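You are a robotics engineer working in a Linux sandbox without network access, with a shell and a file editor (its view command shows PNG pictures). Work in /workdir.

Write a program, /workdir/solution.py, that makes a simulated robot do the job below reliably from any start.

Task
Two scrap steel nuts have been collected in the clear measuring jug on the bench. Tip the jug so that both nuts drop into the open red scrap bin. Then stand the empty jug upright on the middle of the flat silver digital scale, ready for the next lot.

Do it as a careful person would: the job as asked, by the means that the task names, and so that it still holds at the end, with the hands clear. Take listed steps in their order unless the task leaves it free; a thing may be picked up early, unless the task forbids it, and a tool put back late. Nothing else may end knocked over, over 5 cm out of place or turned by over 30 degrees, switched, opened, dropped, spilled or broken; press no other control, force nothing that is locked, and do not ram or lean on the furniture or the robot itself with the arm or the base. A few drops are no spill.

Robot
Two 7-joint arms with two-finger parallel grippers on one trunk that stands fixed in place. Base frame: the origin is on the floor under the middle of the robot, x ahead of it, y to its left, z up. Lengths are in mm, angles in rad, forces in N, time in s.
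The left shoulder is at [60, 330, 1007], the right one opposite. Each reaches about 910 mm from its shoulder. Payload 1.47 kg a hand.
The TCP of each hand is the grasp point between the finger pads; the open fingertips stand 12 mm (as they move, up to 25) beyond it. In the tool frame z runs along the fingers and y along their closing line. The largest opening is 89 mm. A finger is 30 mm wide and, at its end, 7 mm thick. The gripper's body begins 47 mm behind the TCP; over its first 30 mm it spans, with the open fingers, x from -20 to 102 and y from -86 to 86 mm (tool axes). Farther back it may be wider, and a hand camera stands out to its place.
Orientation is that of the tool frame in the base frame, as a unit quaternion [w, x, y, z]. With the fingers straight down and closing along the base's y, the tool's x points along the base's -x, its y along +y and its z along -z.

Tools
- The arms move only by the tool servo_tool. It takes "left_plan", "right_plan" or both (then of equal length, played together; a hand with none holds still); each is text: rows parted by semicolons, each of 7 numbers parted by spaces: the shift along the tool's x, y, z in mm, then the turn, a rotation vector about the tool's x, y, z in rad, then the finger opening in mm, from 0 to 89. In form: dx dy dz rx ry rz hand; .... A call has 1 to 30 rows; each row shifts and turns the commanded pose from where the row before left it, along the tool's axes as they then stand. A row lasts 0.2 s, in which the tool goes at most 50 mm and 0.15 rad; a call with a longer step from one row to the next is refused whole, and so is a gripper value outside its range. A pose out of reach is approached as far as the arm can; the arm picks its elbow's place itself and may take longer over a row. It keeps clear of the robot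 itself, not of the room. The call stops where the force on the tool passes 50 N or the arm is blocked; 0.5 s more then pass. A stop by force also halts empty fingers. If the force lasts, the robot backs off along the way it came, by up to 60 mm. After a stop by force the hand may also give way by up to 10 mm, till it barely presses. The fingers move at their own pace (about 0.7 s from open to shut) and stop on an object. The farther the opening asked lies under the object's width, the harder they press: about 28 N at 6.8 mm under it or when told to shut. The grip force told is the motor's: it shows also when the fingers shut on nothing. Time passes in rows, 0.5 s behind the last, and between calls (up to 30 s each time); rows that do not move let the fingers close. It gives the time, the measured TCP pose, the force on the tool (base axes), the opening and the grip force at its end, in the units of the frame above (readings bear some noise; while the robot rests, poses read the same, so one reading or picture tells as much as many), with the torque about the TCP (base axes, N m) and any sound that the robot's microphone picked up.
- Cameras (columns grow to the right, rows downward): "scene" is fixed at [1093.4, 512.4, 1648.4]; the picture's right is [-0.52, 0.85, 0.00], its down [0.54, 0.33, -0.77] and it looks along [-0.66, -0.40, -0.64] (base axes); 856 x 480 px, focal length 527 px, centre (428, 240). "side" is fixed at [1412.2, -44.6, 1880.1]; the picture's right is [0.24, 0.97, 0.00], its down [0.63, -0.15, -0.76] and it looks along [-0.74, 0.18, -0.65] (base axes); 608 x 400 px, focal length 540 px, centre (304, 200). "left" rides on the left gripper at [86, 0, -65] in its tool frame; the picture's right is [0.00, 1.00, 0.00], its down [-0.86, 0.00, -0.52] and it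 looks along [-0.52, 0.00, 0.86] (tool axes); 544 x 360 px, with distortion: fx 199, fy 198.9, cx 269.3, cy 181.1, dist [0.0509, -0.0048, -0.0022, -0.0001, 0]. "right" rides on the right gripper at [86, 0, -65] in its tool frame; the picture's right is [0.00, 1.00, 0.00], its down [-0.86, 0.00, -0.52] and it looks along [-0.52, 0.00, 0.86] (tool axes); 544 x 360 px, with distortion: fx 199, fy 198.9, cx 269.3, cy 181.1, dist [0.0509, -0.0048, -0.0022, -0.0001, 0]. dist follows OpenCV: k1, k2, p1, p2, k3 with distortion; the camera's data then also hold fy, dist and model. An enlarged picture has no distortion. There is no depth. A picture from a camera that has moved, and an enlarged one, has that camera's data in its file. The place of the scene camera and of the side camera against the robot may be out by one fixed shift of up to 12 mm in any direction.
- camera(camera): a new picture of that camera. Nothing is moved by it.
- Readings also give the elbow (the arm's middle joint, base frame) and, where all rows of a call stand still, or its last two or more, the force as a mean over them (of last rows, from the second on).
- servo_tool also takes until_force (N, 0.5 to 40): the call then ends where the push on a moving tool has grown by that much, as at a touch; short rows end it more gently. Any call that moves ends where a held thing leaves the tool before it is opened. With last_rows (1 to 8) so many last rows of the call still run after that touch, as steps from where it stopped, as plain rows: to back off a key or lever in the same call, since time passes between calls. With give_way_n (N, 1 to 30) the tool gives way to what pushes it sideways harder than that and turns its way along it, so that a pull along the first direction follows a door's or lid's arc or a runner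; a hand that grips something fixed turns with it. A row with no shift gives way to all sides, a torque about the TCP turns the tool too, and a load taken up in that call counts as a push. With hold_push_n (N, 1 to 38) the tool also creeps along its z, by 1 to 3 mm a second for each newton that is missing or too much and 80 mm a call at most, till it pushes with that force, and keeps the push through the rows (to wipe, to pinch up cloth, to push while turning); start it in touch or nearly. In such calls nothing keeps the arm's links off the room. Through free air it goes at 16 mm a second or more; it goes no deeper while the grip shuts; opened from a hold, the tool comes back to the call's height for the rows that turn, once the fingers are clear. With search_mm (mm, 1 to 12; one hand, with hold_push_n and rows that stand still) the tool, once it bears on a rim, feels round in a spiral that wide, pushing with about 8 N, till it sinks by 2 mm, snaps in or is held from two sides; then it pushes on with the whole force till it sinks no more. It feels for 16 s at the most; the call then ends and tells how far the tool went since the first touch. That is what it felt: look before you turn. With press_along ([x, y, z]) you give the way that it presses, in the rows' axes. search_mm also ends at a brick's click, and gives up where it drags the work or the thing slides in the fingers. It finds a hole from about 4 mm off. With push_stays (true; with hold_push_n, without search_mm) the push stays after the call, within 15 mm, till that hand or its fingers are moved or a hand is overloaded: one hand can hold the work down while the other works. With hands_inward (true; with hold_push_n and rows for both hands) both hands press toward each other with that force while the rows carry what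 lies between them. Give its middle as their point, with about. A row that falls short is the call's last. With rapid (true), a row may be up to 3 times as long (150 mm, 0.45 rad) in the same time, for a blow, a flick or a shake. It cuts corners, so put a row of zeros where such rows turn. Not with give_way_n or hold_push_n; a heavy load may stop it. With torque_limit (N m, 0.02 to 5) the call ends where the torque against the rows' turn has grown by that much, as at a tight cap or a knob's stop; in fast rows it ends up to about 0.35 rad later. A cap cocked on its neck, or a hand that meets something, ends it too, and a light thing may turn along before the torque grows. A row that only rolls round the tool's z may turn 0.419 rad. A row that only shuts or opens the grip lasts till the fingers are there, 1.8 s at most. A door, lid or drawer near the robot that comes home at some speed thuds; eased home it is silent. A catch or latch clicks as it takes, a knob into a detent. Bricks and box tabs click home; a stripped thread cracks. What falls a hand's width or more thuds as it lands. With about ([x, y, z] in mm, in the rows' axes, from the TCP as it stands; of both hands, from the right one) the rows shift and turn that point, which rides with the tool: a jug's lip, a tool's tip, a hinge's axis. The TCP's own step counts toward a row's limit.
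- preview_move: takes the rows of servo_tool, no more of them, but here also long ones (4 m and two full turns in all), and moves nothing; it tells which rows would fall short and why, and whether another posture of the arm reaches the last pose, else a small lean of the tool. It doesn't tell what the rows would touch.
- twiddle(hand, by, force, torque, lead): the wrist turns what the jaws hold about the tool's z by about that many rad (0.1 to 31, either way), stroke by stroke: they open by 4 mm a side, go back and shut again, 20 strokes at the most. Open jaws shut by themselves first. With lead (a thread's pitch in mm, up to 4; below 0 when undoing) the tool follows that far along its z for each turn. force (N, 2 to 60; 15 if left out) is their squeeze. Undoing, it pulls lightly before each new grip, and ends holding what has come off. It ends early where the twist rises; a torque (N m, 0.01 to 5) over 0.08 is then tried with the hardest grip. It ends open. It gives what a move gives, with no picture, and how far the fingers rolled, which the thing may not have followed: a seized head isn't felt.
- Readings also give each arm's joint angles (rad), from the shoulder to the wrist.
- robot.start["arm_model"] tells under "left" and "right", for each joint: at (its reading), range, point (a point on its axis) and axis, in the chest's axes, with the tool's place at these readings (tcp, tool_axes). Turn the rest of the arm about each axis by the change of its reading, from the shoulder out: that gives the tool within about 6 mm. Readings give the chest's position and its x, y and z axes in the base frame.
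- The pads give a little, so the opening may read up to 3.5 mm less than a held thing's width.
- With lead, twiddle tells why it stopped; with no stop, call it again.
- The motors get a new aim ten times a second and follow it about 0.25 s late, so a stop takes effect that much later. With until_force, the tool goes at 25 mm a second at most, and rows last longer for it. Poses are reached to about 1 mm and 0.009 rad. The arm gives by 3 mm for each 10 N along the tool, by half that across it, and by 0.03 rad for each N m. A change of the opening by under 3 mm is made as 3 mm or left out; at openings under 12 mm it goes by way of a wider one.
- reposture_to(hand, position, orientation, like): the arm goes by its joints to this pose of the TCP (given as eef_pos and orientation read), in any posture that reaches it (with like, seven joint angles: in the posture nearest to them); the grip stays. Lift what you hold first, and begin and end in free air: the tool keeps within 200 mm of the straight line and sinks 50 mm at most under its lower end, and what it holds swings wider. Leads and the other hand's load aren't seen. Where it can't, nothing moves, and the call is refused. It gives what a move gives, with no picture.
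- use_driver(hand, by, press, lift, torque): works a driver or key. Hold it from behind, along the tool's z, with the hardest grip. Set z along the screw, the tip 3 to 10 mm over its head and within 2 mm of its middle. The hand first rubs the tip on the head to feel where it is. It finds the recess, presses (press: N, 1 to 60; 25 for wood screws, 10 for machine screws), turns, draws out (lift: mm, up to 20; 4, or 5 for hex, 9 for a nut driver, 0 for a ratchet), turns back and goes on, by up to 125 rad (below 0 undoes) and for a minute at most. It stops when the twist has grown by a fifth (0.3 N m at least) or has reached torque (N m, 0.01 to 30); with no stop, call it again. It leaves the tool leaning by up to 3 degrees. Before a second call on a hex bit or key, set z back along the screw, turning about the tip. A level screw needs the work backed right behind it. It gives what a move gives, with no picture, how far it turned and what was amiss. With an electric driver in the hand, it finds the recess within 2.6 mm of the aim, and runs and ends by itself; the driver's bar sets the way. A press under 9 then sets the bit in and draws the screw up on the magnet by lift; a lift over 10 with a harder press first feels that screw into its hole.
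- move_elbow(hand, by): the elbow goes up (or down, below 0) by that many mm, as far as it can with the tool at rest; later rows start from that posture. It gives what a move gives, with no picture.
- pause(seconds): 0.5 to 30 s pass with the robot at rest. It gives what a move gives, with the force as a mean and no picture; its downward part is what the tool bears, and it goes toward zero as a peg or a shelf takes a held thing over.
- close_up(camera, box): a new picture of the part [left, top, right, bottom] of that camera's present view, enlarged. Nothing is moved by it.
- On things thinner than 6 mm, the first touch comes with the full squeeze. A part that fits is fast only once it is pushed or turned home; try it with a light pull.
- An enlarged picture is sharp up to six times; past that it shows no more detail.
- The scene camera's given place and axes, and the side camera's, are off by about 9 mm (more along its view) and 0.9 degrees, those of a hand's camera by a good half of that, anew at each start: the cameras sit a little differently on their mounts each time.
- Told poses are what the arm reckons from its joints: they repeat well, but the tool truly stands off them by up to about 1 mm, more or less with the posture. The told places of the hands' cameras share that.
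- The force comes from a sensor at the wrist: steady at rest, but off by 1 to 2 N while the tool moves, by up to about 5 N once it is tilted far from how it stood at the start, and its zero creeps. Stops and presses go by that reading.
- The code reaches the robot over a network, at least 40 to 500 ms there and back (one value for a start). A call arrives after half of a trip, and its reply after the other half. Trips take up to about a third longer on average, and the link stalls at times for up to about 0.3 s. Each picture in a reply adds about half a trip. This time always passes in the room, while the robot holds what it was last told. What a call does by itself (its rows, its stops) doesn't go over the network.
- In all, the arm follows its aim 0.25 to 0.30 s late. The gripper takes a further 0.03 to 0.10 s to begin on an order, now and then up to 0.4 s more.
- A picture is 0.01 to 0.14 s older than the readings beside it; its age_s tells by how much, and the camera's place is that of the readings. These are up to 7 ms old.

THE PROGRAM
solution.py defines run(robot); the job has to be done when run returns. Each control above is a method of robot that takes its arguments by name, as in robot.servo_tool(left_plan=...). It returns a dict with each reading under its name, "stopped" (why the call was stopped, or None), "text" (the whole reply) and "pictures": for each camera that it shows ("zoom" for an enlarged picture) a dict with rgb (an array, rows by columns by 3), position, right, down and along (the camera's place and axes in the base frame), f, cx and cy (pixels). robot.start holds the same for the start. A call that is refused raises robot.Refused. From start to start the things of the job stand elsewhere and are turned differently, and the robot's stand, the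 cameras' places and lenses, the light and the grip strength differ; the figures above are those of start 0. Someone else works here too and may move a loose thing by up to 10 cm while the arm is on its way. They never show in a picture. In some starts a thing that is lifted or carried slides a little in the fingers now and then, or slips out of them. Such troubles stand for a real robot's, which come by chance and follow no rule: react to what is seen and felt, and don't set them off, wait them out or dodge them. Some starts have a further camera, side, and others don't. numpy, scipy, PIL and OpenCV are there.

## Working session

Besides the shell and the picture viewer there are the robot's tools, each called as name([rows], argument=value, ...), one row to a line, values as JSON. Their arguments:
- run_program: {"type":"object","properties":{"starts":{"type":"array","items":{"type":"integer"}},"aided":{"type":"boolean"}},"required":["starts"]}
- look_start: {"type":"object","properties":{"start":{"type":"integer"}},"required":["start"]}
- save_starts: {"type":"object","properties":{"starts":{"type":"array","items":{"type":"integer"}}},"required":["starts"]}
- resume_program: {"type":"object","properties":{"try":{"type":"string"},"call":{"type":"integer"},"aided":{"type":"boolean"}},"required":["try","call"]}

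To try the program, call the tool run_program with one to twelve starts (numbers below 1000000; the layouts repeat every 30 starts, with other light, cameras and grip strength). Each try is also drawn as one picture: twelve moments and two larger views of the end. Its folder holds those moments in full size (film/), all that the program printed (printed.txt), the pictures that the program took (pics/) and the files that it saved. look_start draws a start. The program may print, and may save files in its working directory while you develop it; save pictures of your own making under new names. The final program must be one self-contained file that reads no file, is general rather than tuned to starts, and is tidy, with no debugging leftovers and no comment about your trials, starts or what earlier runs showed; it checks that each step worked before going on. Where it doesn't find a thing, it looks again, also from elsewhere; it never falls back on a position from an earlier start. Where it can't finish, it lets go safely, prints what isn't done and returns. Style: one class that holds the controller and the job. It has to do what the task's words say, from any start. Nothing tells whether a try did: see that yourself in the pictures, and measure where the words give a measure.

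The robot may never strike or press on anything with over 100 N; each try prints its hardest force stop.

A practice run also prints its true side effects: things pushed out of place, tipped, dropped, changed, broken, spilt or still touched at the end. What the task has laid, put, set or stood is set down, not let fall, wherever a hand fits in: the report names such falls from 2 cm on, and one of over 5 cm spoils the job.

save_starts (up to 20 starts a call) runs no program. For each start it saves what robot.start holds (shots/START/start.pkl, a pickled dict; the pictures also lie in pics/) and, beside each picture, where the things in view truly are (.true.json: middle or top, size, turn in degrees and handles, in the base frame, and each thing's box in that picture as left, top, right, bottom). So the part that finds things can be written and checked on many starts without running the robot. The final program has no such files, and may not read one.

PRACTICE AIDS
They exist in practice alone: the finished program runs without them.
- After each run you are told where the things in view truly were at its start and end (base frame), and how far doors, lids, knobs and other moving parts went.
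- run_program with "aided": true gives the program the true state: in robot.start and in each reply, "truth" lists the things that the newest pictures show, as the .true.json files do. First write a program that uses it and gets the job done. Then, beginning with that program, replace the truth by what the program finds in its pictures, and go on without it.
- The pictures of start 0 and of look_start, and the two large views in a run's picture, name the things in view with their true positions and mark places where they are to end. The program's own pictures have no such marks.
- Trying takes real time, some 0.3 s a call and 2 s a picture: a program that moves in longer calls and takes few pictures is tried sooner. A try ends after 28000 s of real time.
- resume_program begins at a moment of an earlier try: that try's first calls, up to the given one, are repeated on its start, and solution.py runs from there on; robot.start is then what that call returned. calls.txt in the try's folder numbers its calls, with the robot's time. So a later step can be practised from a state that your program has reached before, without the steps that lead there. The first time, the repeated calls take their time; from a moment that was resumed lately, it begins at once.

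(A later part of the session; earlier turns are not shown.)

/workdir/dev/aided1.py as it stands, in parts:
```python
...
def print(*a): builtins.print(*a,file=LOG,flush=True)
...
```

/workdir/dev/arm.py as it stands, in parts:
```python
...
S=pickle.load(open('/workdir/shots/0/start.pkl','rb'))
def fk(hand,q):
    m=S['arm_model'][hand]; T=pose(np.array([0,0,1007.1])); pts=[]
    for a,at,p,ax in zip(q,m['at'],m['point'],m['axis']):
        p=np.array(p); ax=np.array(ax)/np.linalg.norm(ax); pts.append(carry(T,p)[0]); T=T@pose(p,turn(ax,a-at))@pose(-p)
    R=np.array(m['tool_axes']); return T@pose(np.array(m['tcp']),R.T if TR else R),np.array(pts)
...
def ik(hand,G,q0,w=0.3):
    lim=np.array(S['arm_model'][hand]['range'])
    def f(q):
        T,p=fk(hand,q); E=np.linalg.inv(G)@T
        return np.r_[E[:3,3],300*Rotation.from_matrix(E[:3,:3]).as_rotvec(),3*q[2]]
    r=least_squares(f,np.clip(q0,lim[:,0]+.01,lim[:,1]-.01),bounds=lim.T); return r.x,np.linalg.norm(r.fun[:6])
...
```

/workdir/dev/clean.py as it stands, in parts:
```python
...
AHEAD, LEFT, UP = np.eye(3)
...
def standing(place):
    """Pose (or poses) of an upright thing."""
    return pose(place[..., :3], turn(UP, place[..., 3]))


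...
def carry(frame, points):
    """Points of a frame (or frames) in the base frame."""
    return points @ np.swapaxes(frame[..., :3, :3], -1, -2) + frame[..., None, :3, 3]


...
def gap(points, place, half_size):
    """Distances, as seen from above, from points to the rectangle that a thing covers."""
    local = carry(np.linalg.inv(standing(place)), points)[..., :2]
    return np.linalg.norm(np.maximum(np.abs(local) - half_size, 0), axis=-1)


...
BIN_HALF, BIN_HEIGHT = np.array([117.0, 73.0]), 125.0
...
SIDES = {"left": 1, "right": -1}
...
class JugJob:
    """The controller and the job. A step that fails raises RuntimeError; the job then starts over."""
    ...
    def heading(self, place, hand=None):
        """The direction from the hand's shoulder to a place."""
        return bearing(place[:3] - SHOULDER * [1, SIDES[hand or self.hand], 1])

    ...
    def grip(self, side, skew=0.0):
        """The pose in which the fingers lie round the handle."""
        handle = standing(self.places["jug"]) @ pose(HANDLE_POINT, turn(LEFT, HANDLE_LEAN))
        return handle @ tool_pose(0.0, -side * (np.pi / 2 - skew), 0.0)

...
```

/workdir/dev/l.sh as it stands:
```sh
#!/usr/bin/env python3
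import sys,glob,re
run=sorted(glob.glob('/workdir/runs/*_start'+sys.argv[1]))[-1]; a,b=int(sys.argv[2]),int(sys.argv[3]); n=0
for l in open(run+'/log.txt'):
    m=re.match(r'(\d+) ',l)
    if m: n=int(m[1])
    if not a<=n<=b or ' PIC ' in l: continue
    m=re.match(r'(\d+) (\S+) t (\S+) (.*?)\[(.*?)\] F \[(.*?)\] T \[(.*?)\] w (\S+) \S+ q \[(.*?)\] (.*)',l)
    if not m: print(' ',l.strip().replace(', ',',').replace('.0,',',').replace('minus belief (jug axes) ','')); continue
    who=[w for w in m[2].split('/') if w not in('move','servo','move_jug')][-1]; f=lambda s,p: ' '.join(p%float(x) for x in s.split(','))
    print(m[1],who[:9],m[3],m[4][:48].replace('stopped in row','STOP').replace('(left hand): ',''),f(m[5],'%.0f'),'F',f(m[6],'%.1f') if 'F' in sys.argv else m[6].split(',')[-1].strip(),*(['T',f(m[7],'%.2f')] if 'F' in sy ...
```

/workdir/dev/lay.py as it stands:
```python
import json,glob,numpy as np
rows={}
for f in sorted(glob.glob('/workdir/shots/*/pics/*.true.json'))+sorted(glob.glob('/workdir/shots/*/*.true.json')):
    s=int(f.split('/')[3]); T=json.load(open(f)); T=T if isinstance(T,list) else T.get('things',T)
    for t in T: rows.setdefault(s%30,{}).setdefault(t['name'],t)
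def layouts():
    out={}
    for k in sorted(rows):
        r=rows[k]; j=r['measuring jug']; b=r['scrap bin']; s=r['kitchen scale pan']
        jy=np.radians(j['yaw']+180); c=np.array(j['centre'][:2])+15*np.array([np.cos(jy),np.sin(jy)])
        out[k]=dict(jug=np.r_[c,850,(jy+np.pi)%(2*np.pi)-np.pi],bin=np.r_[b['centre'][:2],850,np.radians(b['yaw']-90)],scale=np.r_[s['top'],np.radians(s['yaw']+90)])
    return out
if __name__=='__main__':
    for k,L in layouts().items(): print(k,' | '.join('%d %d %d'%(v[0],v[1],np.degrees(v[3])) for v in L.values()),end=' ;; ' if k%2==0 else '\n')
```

```bash
cd /workdir/dev && ./l.sh 118 11 48 F | cut -c1-170; echo; ./l.sh 17 10 60 | cut -c1-150
```

```text
11 reposture 21.6   300 -420 1330 F 0.0 -0.2 0.1 T 0.02 0.00 0.04 w 88.7 q 0.2 -1.0 -0.2 2.0 -0.3 1.5 0.2 ez1206 
12 reposture 22.9   507 425 1164 F 0.9 -0.3 0.7 T 0.02 0.14 0.05 w 88.7 q 0.2 -0.6 -0.3 2.4 -0.4 0.6 0.3 ez1272 
  = follow jug [649,453.8,859.0] 2 sc 0.62
  = follow jug [649.2,453.8,857.5] 1 sc 0.85
15 reposture 28.1   538 526 1196 F 0.3 5.7 -0.5 T -0.06 -0.03 -0.29 w 88.7 q -0.8 0.5 -0.1 1.4 1.4 2.2 -2.0 ez1239 
16 approach_ 29.7   538 524 1056 F 0.2 5.4 0.2 T 0.04 0.00 -0.28 w 33.5 q -0.8 0.6 -0.1 1.5 1.3 2.1 -2.3 ez1213 
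  = follow jug [649.8,457.2,856.0] 1 sc 0.69
  = camera_shift [-5.5,1.9,5.0] mis 2.0
18 approach_ 32.0   536 524 946 F 0.3 5.8 0.3 T 0.04 0.00 -0.30 w 33.5 q -0.8 0.8 -0.1 1.5 1.2 2.1 -2.5 ez1171 
  = follow jug [655.6,446.1,850.0] 4 sc 0.64
  = camera_shift [-5.4,4.6,4.6] mis 6.3
20 take_jug 35.1   556 446 946 F 0.3 5.4 -0.2 T -0.03 -0.02 -0.33 w 33.5 q -0.6 0.6 -0.1 1.8 1.3 1.9 -2.5 ez1212 
21 set_finge 36.1   556 445 946 F 0.4 5.4 -0.1 T -0.01 -0.01 -0.34 w 18.9 q -0.6 0.6 -0.1 1.8 1.3 1.9 -2.5 ez1212 
22 take_jug 37.8   559 440 947 F -0.1 5.7 -0.5 T -0.09 -0.01 -0.08 w 18.9 q -0.6 0.8 -0.1 1.5 1.2 2.0 -2.5 ez1172 
23 set_finge 38.9   559 440 947 F 0.4 5.7 -0.4 T -0.06 0.05 -0.10 w 9.6 q -0.6 0.8 -0.1 1.5 1.2 2.0 -2.5 ez1172 
  = fit grip [647.6,442.8,850.0] from [652.8,445.8,850.0] sc 0.43
25 take_jug 42.4   559 440 1112 F 0.0 5.9 -2.7 T -0.08 0.19 -0.09 w 9.6 q -0.7 0.6 -0.1 1.4 1.3 2.1 -2.2 ez1225 
  = truth [7.9,2,0.9] yaw -4 tilt 1
  = follow bin [613,255.8,850.0] 1 sc 0.14
27 weigh 45.2   559 439 1112 F 0.0 6.1 -2.7 T -0.08 0.19 -0.09 w 9.6 q -0.7 0.6 -0.1 1.4 1.3 2.1 -2.2 ez1225 
28 tip 51.6   557 196 1154 F 0.6 3.4 -1.8 T 0.13 -0.02 -0.48 w 9.3 q 0.3 -0.4 -0.1 2.5 2.4 0.6 -1.0 ez1294 
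29 tip 55.5   604 269 1159 F 0.7 3.4 -1.2 T 0.12 -0.04 -0.50 w 9.3 q 0.3 -0.3 -0.3 2.3 2.1 0.7 -0.3 ez1301 thud, thud
30 tip 61.2   495 103 1113 F 0.9 3.4 -1.2 T -0.09 0.06 -0.52 w 9.6 q -0.2 -0.6 0.6 2.6 2.8 0.6 -2.5 ez1271 
31 weigh 62.9   495 103 1112 F 0.6 3.6 -1.1 T -0.07 0.11 -0.51 w 9.6 q -0.2 -0.6 0.6 2.6 2.8 0.6 -2.5 ez1271 
32 stand_jug 64.9   611 -31 1112 F 0.8 4.1 -1.3 T -0.09 0.10 -0.59 w 9.6 q -1.2 -0.4 1.7 2.0 3.0 0.5 -2.7 ez1271 
33 lower 70.3   610 -31 1014 F 0.7 3.7 -0.8 T -0.06 0.16 -0.53 w 9.6 q -1.3 -2.0 1.4 2.1 3.1 0.8 -1.1 ez886 
  = truth [5.4,3.4,-1.7] yaw -3 tilt 4
  = follow scale [654.5,43.5,868.0] 3 sc 0.13
35 set_down 72.0   608 -31 1008 F 1.0 3.4 -0.7 T -0.06 0.17 -0.53 w 9.6 q -1.2 -2.0 1.4 2.1 3.1 0.8 -1.1 ez885 
36 rise 73.6   608 -32 1146 F 1.1 3.5 -1.3 T -0.11 0.09 -0.55 w 9.6 q -1.3 -1.6 1.2 2.1 2.7 0.8 -1.2 ez1014 
37 put_jug_b 77.3   560 440 1141 F -0.1 5.3 -2.2 T -0.11 0.13 -0.05 w 9.6 q -3.0 -1.1 1.7 1.5 2.5 2.9 -1.8 ez1131 
38 lower 83.9   559 440 1006 F -0.2 5.9 -1.9 T -0.05 0.14 -0.04 w 9.6 q -3.0 -1.4 1.7 1.6 2.5 2.9 -2.1 ez1055 
39 lower 87.5 STOP 14 the force on the  558 440 951 F 0.0 5.8 -2.0 T -0.07 0.13 -0.08 w 9.6 q -3.0 -1.5 1.7 1.6 2.5 2.9 -2.2 ez1023 
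40 set_finge 88.5   558 440 951 F -0.2 6.3 -0.6 T -0.04 0.01 -0.04 w 18.9 q -3.0 -1.5 1.7 1.6 2.5 2.9 -2.2 ez1023 
41 back_away 89.6   557 450 952 F -0.1 6.2 0.0 T -0.03 0.00 -0.07 w 18.9 q -3.1 -1.6 1.6 1.6 2.9 3.0 -1.9 ez995 
42 set_finge 90.4   557 450 951 F 0.0 5.8 -0.5 T -0.08 -0.01 -0.09 w 18.9 q -3.1 -1.6 1.6 1.6 2.9 3.0 -1.9 ez994 
43 back_away 91.2   557 450 951 F 0.0 6.0 -0.4 T -0.07 0.00 -0.08 w 18.9 q -3.1 -1.6 1.6 1.6 2.9 3.0 -1.9 ez994 
44 reposture 92.7   400 -200 1250 F 0.1 -0.2 0.3 T 0.02 0.02 0.05 w 88.7 q 0.5 -0.9 0.1 2.3 -0.5 1.0 0.7 ez1233 
  = follow jug [755,-51.5,829.5] 125 sc 0.41
  = follow jug [750,-39.2,808.0] 52 sc 0.44
  = follow jug [718.5,-78.2,861.0] 42 sc 0.38
  = follow jug [752.5,-52.5,832.0] 129 sc 0.40
  = follow jug [756.2,-50.8,827.5] 128 sc 0.39
  = follow jug [714,-71,865.5] 140 sc 0.41
  = follow jug [527,88,871.5] 48 sc 0.40

  = follow jug [737.2,204,850.5] -1 sc 0.71
  = follow jug [737.2,203,849.5] 1 sc 0.89
12 reposture 20.5   623 274 1196 F 0.1 w 88.8 q -0.2 0.2 -0.2 1.8 1.6 1.7 -2.0 ez1282 
13 approach_ 22.4   622 272 1056 F 0.0 w 34.4 q -0.2 0.4 -0.2 1.9 1.6 1.7 -2.3 ez1259 
  = follow jug [744.8,203.3,845.5] 3 sc 0.74
  = camera_shift [4.4,2.8,3.6] mis 1.7
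15 approach_ 24.5   626 267 946 F 0.0 w 34.4 q -0.2 0.6 -0.2 1.9 1.6 1.7 -2.5 ez1224 
  = follow jug [741.3,198.9,851.0] 6 sc 0.78
  = camera_shift [3.9,2.7,3.2] mis 2.1
17 take_jug 27.4   645 196 947 F 0.1 w 34.4 q -0.1 0.5 -0.1 2.0 1.8 1.5 -2.5 ez1231 
18 set_finge 28.4   645 196 947 F 0.1 w 19.2 q -0.1 0.5 -0.1 2.0 1.8 1.5 -2.5 ez1231 
19 take_jug 30.0   648 190 948 F 0.3 w 19.2 q -0.1 0.7 -0.1 1.7 1.6 1.7 -2.4 ez1199 
20 set_finge 31.0   647 190 947 F 0.0 w 9.6 q -0.1 0.7 -0.1 1.7 1.6 1.7 -2.4 ez1197 
  = fit grip [741.3,198.5,850.8] from [741.3,199.3,850.0] sc 0.49
22 take_jug 34.4   647 191 1112 F -2.6 w 9.6 q -0.1 0.4 -0.1 1.7 1.6 1.7 -2.1 ez1253 
  = truth [0.3,1.3,0.2] yaw -5 tilt 0
  = follow bin [681.9,9,850.0] 160 sc 0.17
24 weigh 37.1   647 190 1112 F -2.3 w 9.6 q -0.1 0.4 -0.1 1.7 1.6 1.7 -2.1 ez1252 
25 tip 43.5   637 -39 1161 F -2.0 w 9.2 q 0.2 0.1 0.2 1.9 2.3 0.6 -0.9 ez1288 
26 tip 47.3   708 16 1163 F -1.3 w 9.2 q 0.1 0.3 0.2 1.7 2.1 0.7 -0.2 ez1274 thud, thud
27 tip 53.0   546 -112 1113 F -1.4 w 9.2 q 0.4 0.1 0.3 2.0 2.8 0.6 -2.9 ez1294 
28 weigh 54.6   546 -112 1113 F -1.6 w 9.2 q 0.4 0.1 0.3 2.0 2.8 0.6 -2.9 ez1295 
29 stand_jug 59.6   687 -280 1114 F -1.5 w 9.2 q 1.1 1.3 -1.1 0.5 2.3 -0.0 -1.3 ez1050 
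30 lower 65.6   687 -280 995 F -1.6 w 9.2 q 0.9 1.7 -1.6 0.1 2.5 -0.2 -1.0 ez980 
  = truth [1.6,2.3,0.1] yaw -5 tilt 0
  = follow scale [748.5,-211,868.0] -1 sc 0.17
32 set_down 67.9   688 -284 988 F -1.3 w 9.2 q 1.0 1.7 -1.8 0.2 2.5 -0.1 -0.7 ez977 
33 lower 70.1 STOP 8 the force on the t 690 -283 965 F 0.0 w 9.2 q 0.9 1.8 -2.2 0.3 2.5 -0.1 -0.4 ez965 
34 set_finge 71.1   688 -284 965 F -0.1 w 18.9 q 0.9 1.8 -2.2 0.3 2.5 -0.1 -0.4 ez965 
35 back_away 74.0   630 -237 966 F 0.4 w 18.9 q 1.6 2.1 -1.9 1.4 3.1 0.4 -0.9 ez887 
36 rise 76.0   630 -235 1168 F 0.0 w 18.9 q 1.6 1.5 -1.9 1.3 2.6 0.5 -1.0 ez1029 
37 reposture 79.8   634 -122 1178 F 0.0 w 18.9 q 0.7 0.4 -0.0 1.3 0.0 0.7 -0.0 ez1261 
  = follow jug [754.2,-210.5,864.5] 45 sc 0.63
  = follow jug [749.2,-208.2,870.5] 42 sc 0.71
  = follow scale [748.5,-209,868.0] 1 sc 0.79
40 check_nut 83.4   611 46 1174 F -0.2 w 18.9 q 0.6 0.2 -0.1 1.4 0.0 1.1 -0.0 ez1286 
  = follow bin [683.9,8,850.0] 157 sc 0.31
  = count_nuts 2
  END {'jug': [750.17,-208.91,868,0.74],'bin': [683.88,8,850,2.75],'scale': [748.5,-209,868,0.01]} shift [3.9,2.7,3.2]
```

```bash
cd /workdir/dev && ./l.sh 125 22 48 | cut -c1-150; echo; ./l.sh 126 10 28 | cut -c1-150
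```

```text
22 take_jug 41.7   556 173 1112 F -2.2 w 9.6 q -0.1 0.2 -0.1 1.9 1.5 1.8 -2.2 ez1278 
  = truth [-3.1,4.7,0.2] yaw 1 tilt 1
  = follow bin [724.1,-13.9,850.0] -17 sc 0.15
24 weigh 45.0   556 173 1112 F -2.2 w 9.6 q -0.1 0.2 -0.1 1.9 1.5 1.8 -2.2 ez1278 
25 tip 51.5   647 -48 1166 F -2.3 w 9.6 q 0.2 0.2 0.4 1.8 2.3 0.5 -0.9 ez1285 
26 tip 55.7   720 10 1166 F -1.5 w 9.6 q 0.1 0.3 0.3 1.6 2.0 0.6 -0.2 ez1267 thud, thud
27 tip 61.6   550 -123 1113 F -1.4 w 9.6 q 0.4 0.1 0.3 2.0 2.8 0.6 -2.9 ez1291 
28 weigh 63.4   550 -123 1113 F -1.4 w 9.6 q 0.4 0.1 0.3 2.0 2.8 0.6 -2.9 ez1291 
29 stand_jug 65.4   569 -278 1112 F -1.5 w 9.6 q 0.7 0.6 0.3 1.4 2.6 0.4 -2.8 ez1227 
30 lower 71.7   569 -278 996 F -1.3 w 9.6 q 0.7 0.7 0.1 1.5 2.7 0.6 -2.9 ez1203 
  = truth [-3,4.4,-2.0] yaw 3 tilt 2
  = follow scale [591.5,-202.5,868.0] 27 sc 0.21
32 stand_jug 74.5   569 -279 1112 F -1.9 w 9.6 q 0.7 0.6 0.1 1.4 2.6 0.4 -2.8 ez1229 
33 stand_jug 75.6   568 -278 1112 F -1.6 w 9.6 q 0.7 0.6 0.1 1.4 2.6 0.4 -2.8 ez1230 
34 lower 81.9   569 -278 993 F -1.3 w 9.6 q 0.7 0.7 0.1 1.5 2.7 0.7 -2.9 ez1201 
  = truth [-3.9,3.6,-2.6] yaw 2 tilt 2
  = follow scale [585.5,-205.5,868.0] 27 sc 0.22
36 stand_jug 84.7   567 -278 1110 F -1.7 w 9.6 q 0.7 0.6 0.1 1.4 2.6 0.4 -2.8 ez1230 
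37 stand_jug 85.8   569 -278 1113 F -1.6 w 9.6 q 0.7 0.6 0.1 1.4 2.6 0.4 -2.8 ez1230 
38 lower 92.1   570 -278 994 F -1.3 w 9.6 q 0.7 0.7 0.1 1.5 2.8 0.7 -3.0 ez1202 
  = truth [-3,3.7,-2.4] yaw 3 tilt 2
  = follow scale [588.5,-204.5,868.0] 27 sc 0.21
40 stand_jug 94.9   570 -278 1112 F -1.4 w 9.6 q 0.7 0.6 0.2 1.4 2.6 0.4 -2.8 ez1228 
41 rise 96.2   569 -279 1146 F -1.3 w 9.6 q 0.7 0.5 0.2 1.3 2.5 0.3 -2.7 ez1232 
42 put_jug_b 100.3   558 175 1141 F -1.3 w 9.6 q -0.1 0.2 -0.2 1.9 1.5 1.8 -2.2 ez1282 
43 lower 107.2   556 174 1006 F -1.4 w 9.6 q -0.1 0.4 -0.1 2.0 1.4 1.8 -2.4 ez1252 
44 lower 111.0 STOP 15 the force on the  556 174 950 F -0.8 w 9.6 q -0.1 0.5 -0.1 1.9 1.4 1.8 -2.5 ez1232 
45 set_finge 112.3   555 174 950 F 0.1 w 18.8 q -0.1 0.5 -0.1 1.9 1.4 1.8 -2.6 ez1233 
46 back_away 114.8   557 249 949 F 0.1 w 18.8 q -0.2 0.6 -0.2 1.9 1.3 1.9 -2.5 ez1220 
47 rise 117.1   557 248 1171 F 0.1 w 18.8 q -0.2 0.2 -0.1 1.8 1.4 2.0 -2.1 ez1278 
48 reposture 121.3   400 200 1250 F -0.3 w 18.8 q 0.5 -0.9 0.1 2.3 -0.5 0.9 0.7 ez1233 

  = follow jug [490,136.5,864.0] 45 sc 0.77
  = follow jug [490.8,137,862.0] 46 sc 0.94
12 reposture 20.5   468 9 1196 F -0.1 w 89.0 q 0.4 0.3 -0.3 1.6 1.5 2.0 -2.0 ez1271 
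13 approach_ 22.1   468 9 1056 F -0.1 w 33.9 q 0.4 0.5 -0.2 1.8 1.4 1.9 -2.3 ez1246 
  = follow jug [501.5,128,854.0] 42 sc 0.69
  = camera_shift [-4,1.8,12.8] mis 2.4
15 approach_ 24.1   462 9 947 F 0.3 w 33.9 q 0.4 0.6 -0.2 1.8 1.4 1.9 -2.5 ez1217 
  = follow jug [495.9,139.3,850.0] 48 sc 0.70
  = camera_shift [-4.1,2.2,12.7] mis 2.5
17 take_jug 26.7   438 63 946 F -0.4 w 33.9 q 0.4 0.6 -0.1 1.8 1.4 1.8 -2.5 ez1210 
18 set_finge 27.6   439 63 946 F -0.4 w 18.9 q 0.4 0.6 -0.1 1.8 1.4 1.8 -2.5 ez1211 
19 take_jug 29.2   433 69 947 F -0.5 w 18.9 q 0.5 0.8 -0.1 1.5 1.3 2.0 -2.4 ez1170 
20 set_finge 30.2   434 69 947 F -0.2 w 9.6 q 0.5 0.8 -0.1 1.5 1.3 2.0 -2.4 ez1170 
  = fit grip [494.7,141.6,850.8] from [496.2,139.4,850.0] sc 0.40
22 take_jug 33.6   434 68 1112 F -2.5 w 9.6 q 0.4 0.6 -0.1 1.4 1.4 2.1 -2.1 ez1226 
  = truth [1.1,0.4,0.6] yaw -3 tilt 0
  = follow bin [566.6,174.9,850.0] -162 sc 0.02
24 rise 35.6   433 68 1145 F -2.4 w 9.6 q 0.4 0.5 -0.1 1.4 1.4 2.1 -2.0 ez1232 
25 put_jug_b 36.4   433 69 1142 F -2.5 w 9.6 q 0.4 0.5 -0.1 1.4 1.4 2.1 -2.1 ez1230 
26 lower 43.1   434 68 1009 F -2.8 w 9.6 q 0.4 0.7 -0.1 1.5 1.3 2.0 -2.3 ez1197 
27 lower 46.9 STOP 17 (right hand): the force on the 435 68 946 F -0.6 w 9.6 q 0.4 0.8 -0.1 1.5 1.3 2.0 -2.4 ez1170 
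28 set_finge 47.9   435 68 947 F -0.7 w 18.9 q 0.4 0.8 -0.1 1.5 1.3 2.0 -2.4 ez1171 
```

```bash
cd /workdir/dev && grep -n "take_jug/set_fingers" ../runs/020_start125/log.txt | cut -c1-30 | tr '\n' ' '; ./l.sh 125 148 186 | cut -c1-150
```

```text
37:18 take_jug/set_fingers/ser 39:20 take_jug/set_fingers/ser 111:65 take_jug/set_fingers/se 113:67 take_jug/set_fingers/se 181:107 take_jug/set_fingers/s 183:109 take_jug/set_fingers/s 250:149 take_jug/set_fingers/s 252:151 take_jug/set_fingers/s 148 take_jug 336.8   564 174 947 F 0.1 w 34.0 q -0.1 0.5 -0.2 2.0 1.5 1.8 -2.6 ez1231 
149 set_finge 338.1   564 174 947 F 0.2 w 18.8 q -0.1 0.5 -0.2 2.0 1.5 1.8 -2.6 ez1231 
150 take_jug 340.0   564 167 947 F 0.1 w 18.8 q -0.1 0.7 -0.1 1.7 1.3 1.9 -2.5 ez1199 
151 set_finge 342.1   565 166 947 F 0.4 w 9.6 q -0.1 0.7 -0.1 1.7 1.3 1.9 -2.5 ez1199 
  = fit grip [657.9,135.5,850.8] from [655.7,144.5,850.0] sc 0.46
153 take_jug 346.4   564 165 1112 F -1.4 w 9.6 q -0.1 0.4 -0.1 1.7 1.4 2.0 -2.2 ez1252 
  = truth [-1.7,4.7,-0.5] yaw 1 tilt 1
  = follow bin [723.9,-14.8,850.0] -17 sc 0.15
155 stand_jug 352.7   566 -282 1113 F -1.3 w 9.6 q 0.7 0.6 0.1 1.4 2.6 0.4 -2.8 ez1228 
156 lower 359.9   566 -285 996 F -1.3 w 9.6 q 0.8 0.7 0.1 1.5 2.7 0.6 -2.9 ez1201 
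  = truth [-1.2,4.5,-2.0] yaw 3 tilt 2
  = follow scale [583,-213,868.0] 27 sc 0.21
158 stand_jug 362.8   566 -283 1113 F -1.6 w 9.6 q 0.7 0.6 0.2 1.4 2.6 0.4 -2.8 ez1228 
159 stand_jug 363.8   568 -283 1112 F -1.3 w 9.6 q 0.8 0.6 0.1 1.4 2.6 0.4 -2.8 ez1227 
160 lower 370.1   568 -283 996 F -1.4 w 9.6 q 0.8 0.7 0.1 1.5 2.7 0.6 -2.9 ez1201 
  = truth [-1.5,4.6,-2.4] yaw 3 tilt 2
  = follow scale [589,-209,868.0] 27 sc 0.21
162 stand_jug 373.1   567 -283 1111 F -1.9 w 9.6 q 0.8 0.6 0.1 1.4 2.6 0.4 -2.8 ez1228 
163 stand_jug 374.1   567 -282 1113 F -1.4 w 9.6 q 0.8 0.6 0.1 1.4 2.6 0.4 -2.8 ez1227 
164 lower 380.4   567 -282 995 F -1.6 w 9.6 q 0.8 0.7 0.1 1.5 2.7 0.6 -2.9 ez1201 
  = truth [-1.1,3.5,-2.5] yaw 4 tilt 4
  = follow scale [587,-208,868.0] 27 sc 0.22
166 stand_jug 383.3   567 -283 1111 F -1.6 w 9.6 q 0.7 0.6 0.1 1.4 2.6 0.4 -2.8 ez1227 
167 rise 384.6   567 -283 1146 F -1.7 w 9.6 q 0.8 0.6 0.2 1.3 2.5 0.3 -2.7 ez1231 
168 put_jug_b 388.5   561 165 1143 F -0.6 w 9.6 q -0.1 0.4 -0.1 1.6 1.4 2.0 -2.1 ez1260 
169 lower 393.3 STOP 19 the force on the  562 166 1067 F -0.5 w 9.6 q -0.1 0.5 -0.1 1.7 1.4 1.9 -2.3 ez1244 
170 set_finge 394.6   562 166 1068 F -0.2 w 19.2 q -0.1 0.5 -0.1 1.7 1.4 1.9 -2.3 ez1243 
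171 back_away 397.7   579 240 1068 F -0.8 w 15.6 q -0.2 0.6 -0.1 1.5 1.3 2.1 -2.2 ez1221 
172 rise 400.3   578 239 1170 F 0.5 w 20.0 q -0.2 0.5 -0.1 1.4 1.4 2.1 -2.0 ez1242 
173 reposture 404.4   400 200 1250 F -0.3 w 19.2 q 0.5 -0.9 0.0 2.3 -0.5 0.9 0.7 ez1233 thud, thud
  = follow jug [681,16.2,817.0] -156 sc 0.44
  = follow jug [688.5,-155.5,887.5] 140 sc 0.39
  = follow jug [743.8,-179.2,861.0] -111 sc 0.34
  = follow jug [726.8,-202,851.5] 79 sc 0.36
  = follow jug [746.8,-181.8,858.0] -142 sc 0.36
  = follow jug [535.5,-98.5,888.0] 131 sc 0.41
  = follow bin [721.4,-19.5,850.0] -16 sc 0.26
  = follow bin [722,-20.6,850.0] -16 sc 0.26
  = follow bin [720.9,-19.9,850.0] -16 sc 0.26
  = follow bin [721.2,-20,850.0] -16 sc 0.26
  = follow bin [721.9,-18.9,850.0] 165 sc 0.23
  = follow bin [722,-18.6,850.0] 165 sc 0.24
  = follow bin [721.2,-18.9,850.0] 164 sc 0.24
  = follow bin [722.2,-19.5,850.0] 166 sc 0.24
  = follow scale [657.5,-246,868.0] 0 sc 0.78
  = follow scale [620.5,-245.5,868.0] -180 sc 0.63
  = follow scale [658,-245.5,868.0] 0 sc 0.76
180 reposture 416.4   400 -200 1250 F 0.1 w 88.8 q 0.5 -0.9 0.0 2.3 -0.5 0.9 0.7 ez1233 
  = follow jug [693.2,-274.2,884.5] 131 sc 0.48
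  = follow jug [757,-296.8,828.0] -127 sc 0.39
  = follow jug [697,-274.5,881.5] 130 sc 0.44
  = follow jug [700.5,-276,878.5] -138 sc 0.42
  = follow jug [755.5,-296.5,829.5] -128 sc 0.42
  = follow jug [705.2,-273,873.5] 129 sc 0.39
  = follow jug [691.8,-275.8,886.0] -152 sc 0.47
  = follow jug [748.8,-294.8,835.5] -125 sc 0.39
  = follow jug [705,-273,874.0] -158 sc 0.39
185 reposture 426.9   440 330 1331 F -0.5 w 19.2 q 0.8 -0.8 -0.5 1.8 -0.3 1.3 -0.1 ez1250 
```

View /workdir/runs/020_start125/film.png

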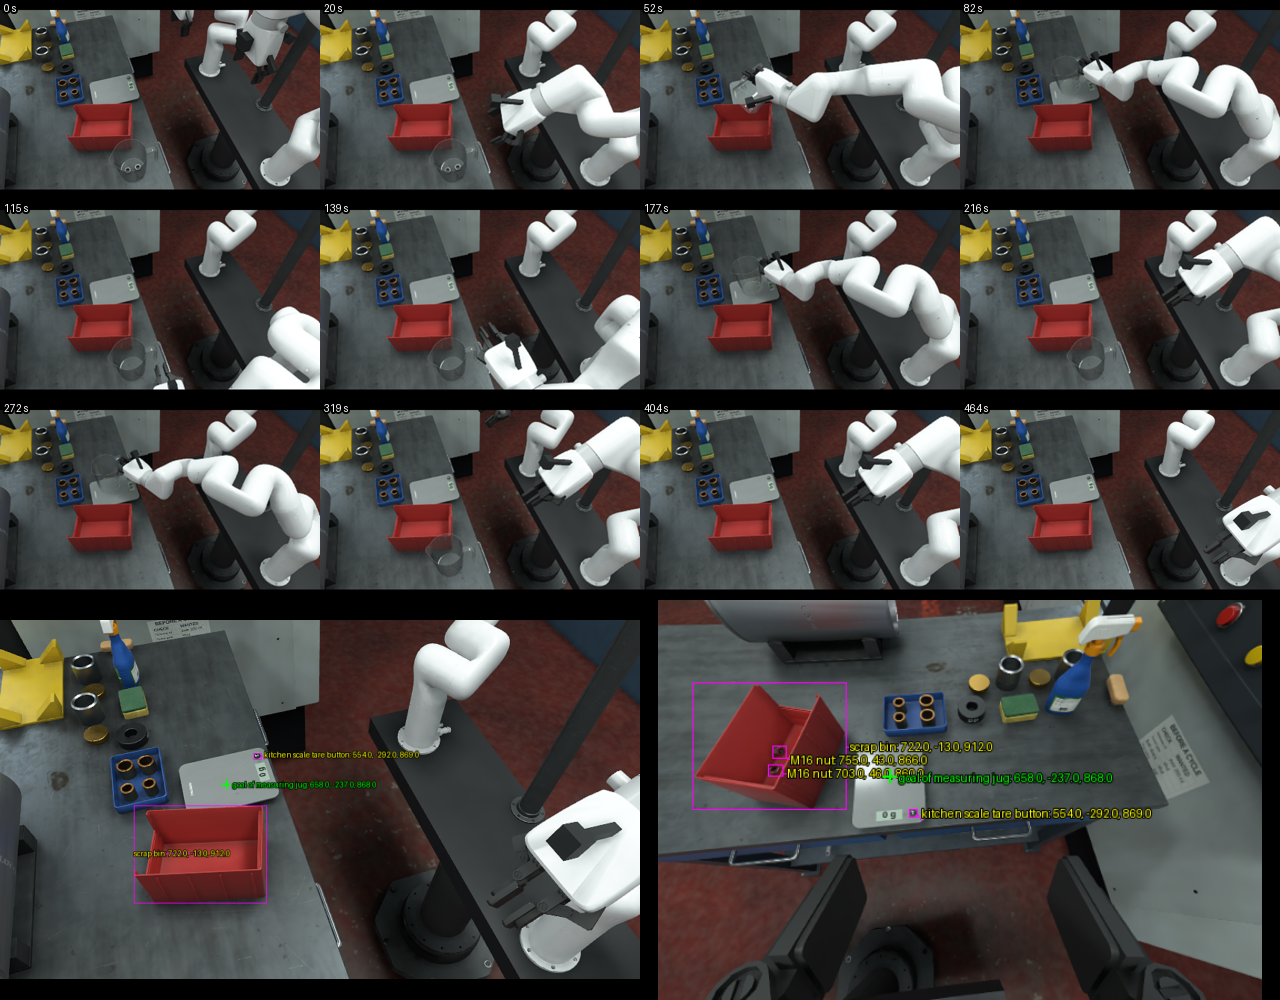

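```bash
cd /workdir/dev && python3 - <<'E'
from arm import *
m=S['arm_model']['left']
T,p=fk('left',np.zeros(7)); print(p.round(),T[:3,3].round(),T[:3,:3].round(2))
E
```

```text
[[  60.  330. 1007.]
 [  60.  330. 1007.]
 [  60.  330. 1300.]
 [ 112.  330. 1300.]
 [  35.  330. 1643.]
 [  35.  330. 1643.]
 [ -41.  330. 1740.]] [ -41.  330. 1889.] [[-1.  0. -0.]
 [-0. -1.  0.]
 [-0.  0.  1.]]
```

```bash
cd /workdir/dev && cat > e17.py <<'E'
from arm import *
from lay import layouts
class R: start=S
for k,L in layouts().items():
    j=JugJob(R); j.places=dict(L); j.hand,j.side=min(((h,s) for h in SIDES for s in(1,-1)),key=j.awkwardness)
    H=np.linalg.inv(standing(L['jug']))@j.grip(j.side); out=[]; gaps=[]
    for b in (5,15,25,35):
        G=standing(np.r_[L['scale'][:3],j.heading(L['scale'])+j.side*np.radians(90-b)])@H
        g=gap(carry(G,np.outer(np.linspace(-290,-50,13),UP)),L['bin'],BIN_HALF).min(); gaps.append(g)
        if gaps[0]>170: break
        q,e=ik(j.hand,G,np.array([.6,.5,0,1.6,2.6,.7,-2.8]))
        out.append('b%d g%3d q4 %.1f q5 %.2f q7 %.2f q3 %.1f e%d'%(b,g,q[3],q[4],q[6],q[2],e))
    if out and min(gaps)<100: print(k,' | '.join(out))
E
python3 e17.py
```

```text
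1 b5 g122 q4 1.7 q5 3.05 q7 -3.05 q3 -0.1 e24 | b15 g 89 q4 1.8 q5 2.89 q7 -3.02 q3 0.0 e0 | b25 g 55 q4 1.9 q5 2.59 q7 -2.83 q3 0.0 e0 | b35 g 25 q4 1.9 q5 2.31 q7 -2.68 q3 0.0 e0
4 b5 g157 q4 2.1 q5 3.05 q7 -3.05 q3 -0.2 e28 | b15 g133 q4 2.1 q5 2.92 q7 -3.05 q3 -0.0 e0 | b25 g107 q4 2.2 q5 2.62 q7 -2.89 q3 0.0 e0 | b35 g 82 q4 2.2 q5 2.33 q7 -2.76 q3 0.0 e0
5 b5 g166 q4 1.4 q5 3.05 q7 -3.05 q3 -0.1 e20 | b15 g132 q4 1.5 q5 2.84 q7 -2.96 q3 0.0 e0 | b25 g 98 q4 1.5 q5 2.54 q7 -2.74 q3 0.0 e0 | b35 g 64 q4 1.6 q5 2.27 q7 -2.57 q3 0.0 e0
6 b5 g 54 q4 1.7 q5 3.05 q7 -3.05 q3 -0.1 e24 | b15 g 67 q4 1.8 q5 2.89 q7 -3.02 q3 -0.0 e0 | b25 g 77 q4 1.9 q5 2.59 q7 -2.83 q3 -0.0 e0 | b35 g 92 q4 1.9 q5 2.31 q7 -2.68 q3 -0.0 e0
7 b5 g152 q4 2.2 q5 3.05 q7 -3.05 q3 -0.2 e29 | b15 g122 q4 2.2 q5 2.93 q7 -3.05 q3 -0.1 e0 | b25 g 91 q4 2.3 q5 2.63 q7 -2.91 q3 0.0 e0 | b35 g 59 q4 2.3 q5 2.33 q7 -2.77 q3 -0.0 e0
8 b5 g150 q4 2.0 q5 3.05 q7 -3.05 q3 -0.2 e27 | b15 g131 q4 2.1 q5 2.92 q7 -3.05 q3 -0.0 e0 | b25 g112 q4 2.1 q5 2.61 q7 -2.88 q3 0.0 e0 | b35 g 92 q4 2.1 q5 2.33 q7 -2.74 q3 0.0 e0
9 b5 g122 q4 1.8 q5 3.05 q7 -3.05 q3 -0.1 e24 | b15 g 81 q4 1.9 q5 2.89 q7 -3.02 q3 0.0 e0 | b25 g 39 q4 1.9 q5 2.59 q7 -2.84 q3 0.0 e0 | b35 g  6 q4 1.9 q5 2.32 q7 -2.69 q3 -0.0 e0
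11 b5 g156 q4 1.8 q5 3.05 q7 -3.05 q3 -0.1 e25 | b15 g118 q4 1.9 q5 2.90 q7 -3.03 q3 0.0 e0 | b25 g 80 q4 1.9 q5 2.59 q7 -2.84 q3 0.0 e0 | b35 g 42 q4 1.9 q5 2.32 q7 -2.69 q3 -0.0 e0
12 b5 g123 q4 1.4 q5 3.05 q7 -3.05 q3 -0.1 e21 | b15 g 88 q4 1.5 q5 2.86 q7 -2.97 q3 0.0 e0 | b25 g 53 q4 1.6 q5 2.55 q7 -2.76 q3 0.0 e0 | b35 g 18 q4 1.6 q5 2.28 q7 -2.60 q3 0.0 e0
13 b5 g 96 q4 1.9 q5 3.05 q7 -3.05 q3 -0.2 e26 | b15 g 58 q4 2.0 q5 2.91 q7 -3.05 q3 -0.0 e0 | b25 g 22 q4 2.1 q5 2.61 q7 -2.87 q3 0.0 e0 | b35 g  0 q4 2.1 q5 2.33 q7 -2.73 q3 -0.0 e0
14 b5 g124 q4 1.4 q5 3.05 q7 -3.05 q3 -0.1 e21 | b15 g 98 q4 1.5 q5 2.86 q7 -2.97 q3 0.0 e0 | b25 g 71 q4 1.6 q5 2.55 q7 -2.76 q3 0.0 e0 | b35 g 45 q4 1.6 q5 2.28 q7 -2.60 q3 -0.0 e0
15 b5 g168 q4 2.0 q5 3.05 q7 -3.05 q3 -0.2 e27 | b15 g145 q4 2.0 q5 2.91 q7 -3.05 q3 -0.0 e0 | b25 g120 q4 2.1 q5 2.61 q7 -2.87 q3 -0.0 e0 | b35 g 95 q4 2.1 q5 2.33 q7 -2.73 q3 -0.0 e0
17 b5 g 98 q4 0.9 q5 3.05 q7 -3.05 q3 -0.1 e15 | b15 g 49 q4 1.1 q5 2.77 q7 -2.87 q3 -0.0 e0 | b25 g  6 q4 1.2 q5 2.46 q7 -2.63 q3 -0.0 e0 | b35 g  0 q4 1.3 q5 2.20 q7 -2.46 q3 -0.0 e0
19 b5 g112 q4 1.7 q5 3.05 q7 -3.05 q3 -0.1 e23 | b15 g 87 q4 1.8 q5 2.88 q7 -3.01 q3 0.0 e0 | b25 g 63 q4 1.8 q5 2.58 q7 -2.81 q3 0.0 e0 | b35 g 39 q4 1.8 q5 2.31 q7 -2.66 q3 -0.0 e0
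20 b5 g125 q4 1.5 q5 3.05 q7 -3.05 q3 -0.1 e21 | b15 g 99 q4 1.6 q5 2.86 q7 -2.98 q3 0.0 e0 | b25 g 74 q4 1.6 q5 2.55 q7 -2.77 q3 0.0 e0 | b35 g 50 q4 1.6 q5 2.28 q7 -2.60 q3 0.0 e0
24 b5 g 89 q4 1.2 q5 3.05 q7 -3.05 q3 -0.1 e18 | b15 g 51 q4 1.3 q5 2.82 q7 -2.93 q3 -0.0 e0 | b25 g 16 q4 1.4 q5 2.51 q7 -2.70 q3 -0.0 e0 | b35 g  0 q4 1.5 q5 2.25 q7 -2.53 q3 -0.0 e0
25 b5 g123 q4 1.8 q5 3.05 q7 -3.05 q3 -0.1 e25 | b15 g 80 q4 1.9 q5 2.90 q7 -3.03 q3 0.0 e0 | b25 g 38 q4 1.9 q5 2.59 q7 -2.84 q3 0.0 e0 | b35 g  0 q4 1.9 q5 2.32 q7 -2.69 q3 -0.0 e0
26 b5 g128 q4 1.5 q5 3.05 q7 -3.05 q3 -0.1 e21 | b15 g109 q4 1.6 q5 2.86 q7 -2.98 q3 0.0 e0 | b25 g 90 q4 1.6 q5 2.55 q7 -2.77 q3 0.0 e0 | b35 g 71 q4 1.6 q5 2.28 q7 -2.60 q3 0.0 e0
28 b5 g138 q4 2.2 q5 3.05 q7 -3.05 q3 -0.2 e29 | b15 g101 q4 2.2 q5 2.93 q7 -3.05 q3 -0.1 e0 | b25 g 62 q4 2.3 q5 2.63 q7 -2.91 q3 0.0 e0 | b35 g 25 q4 2.3 q5 2.33 q7 -2.77 q3 -0.0 e0
```

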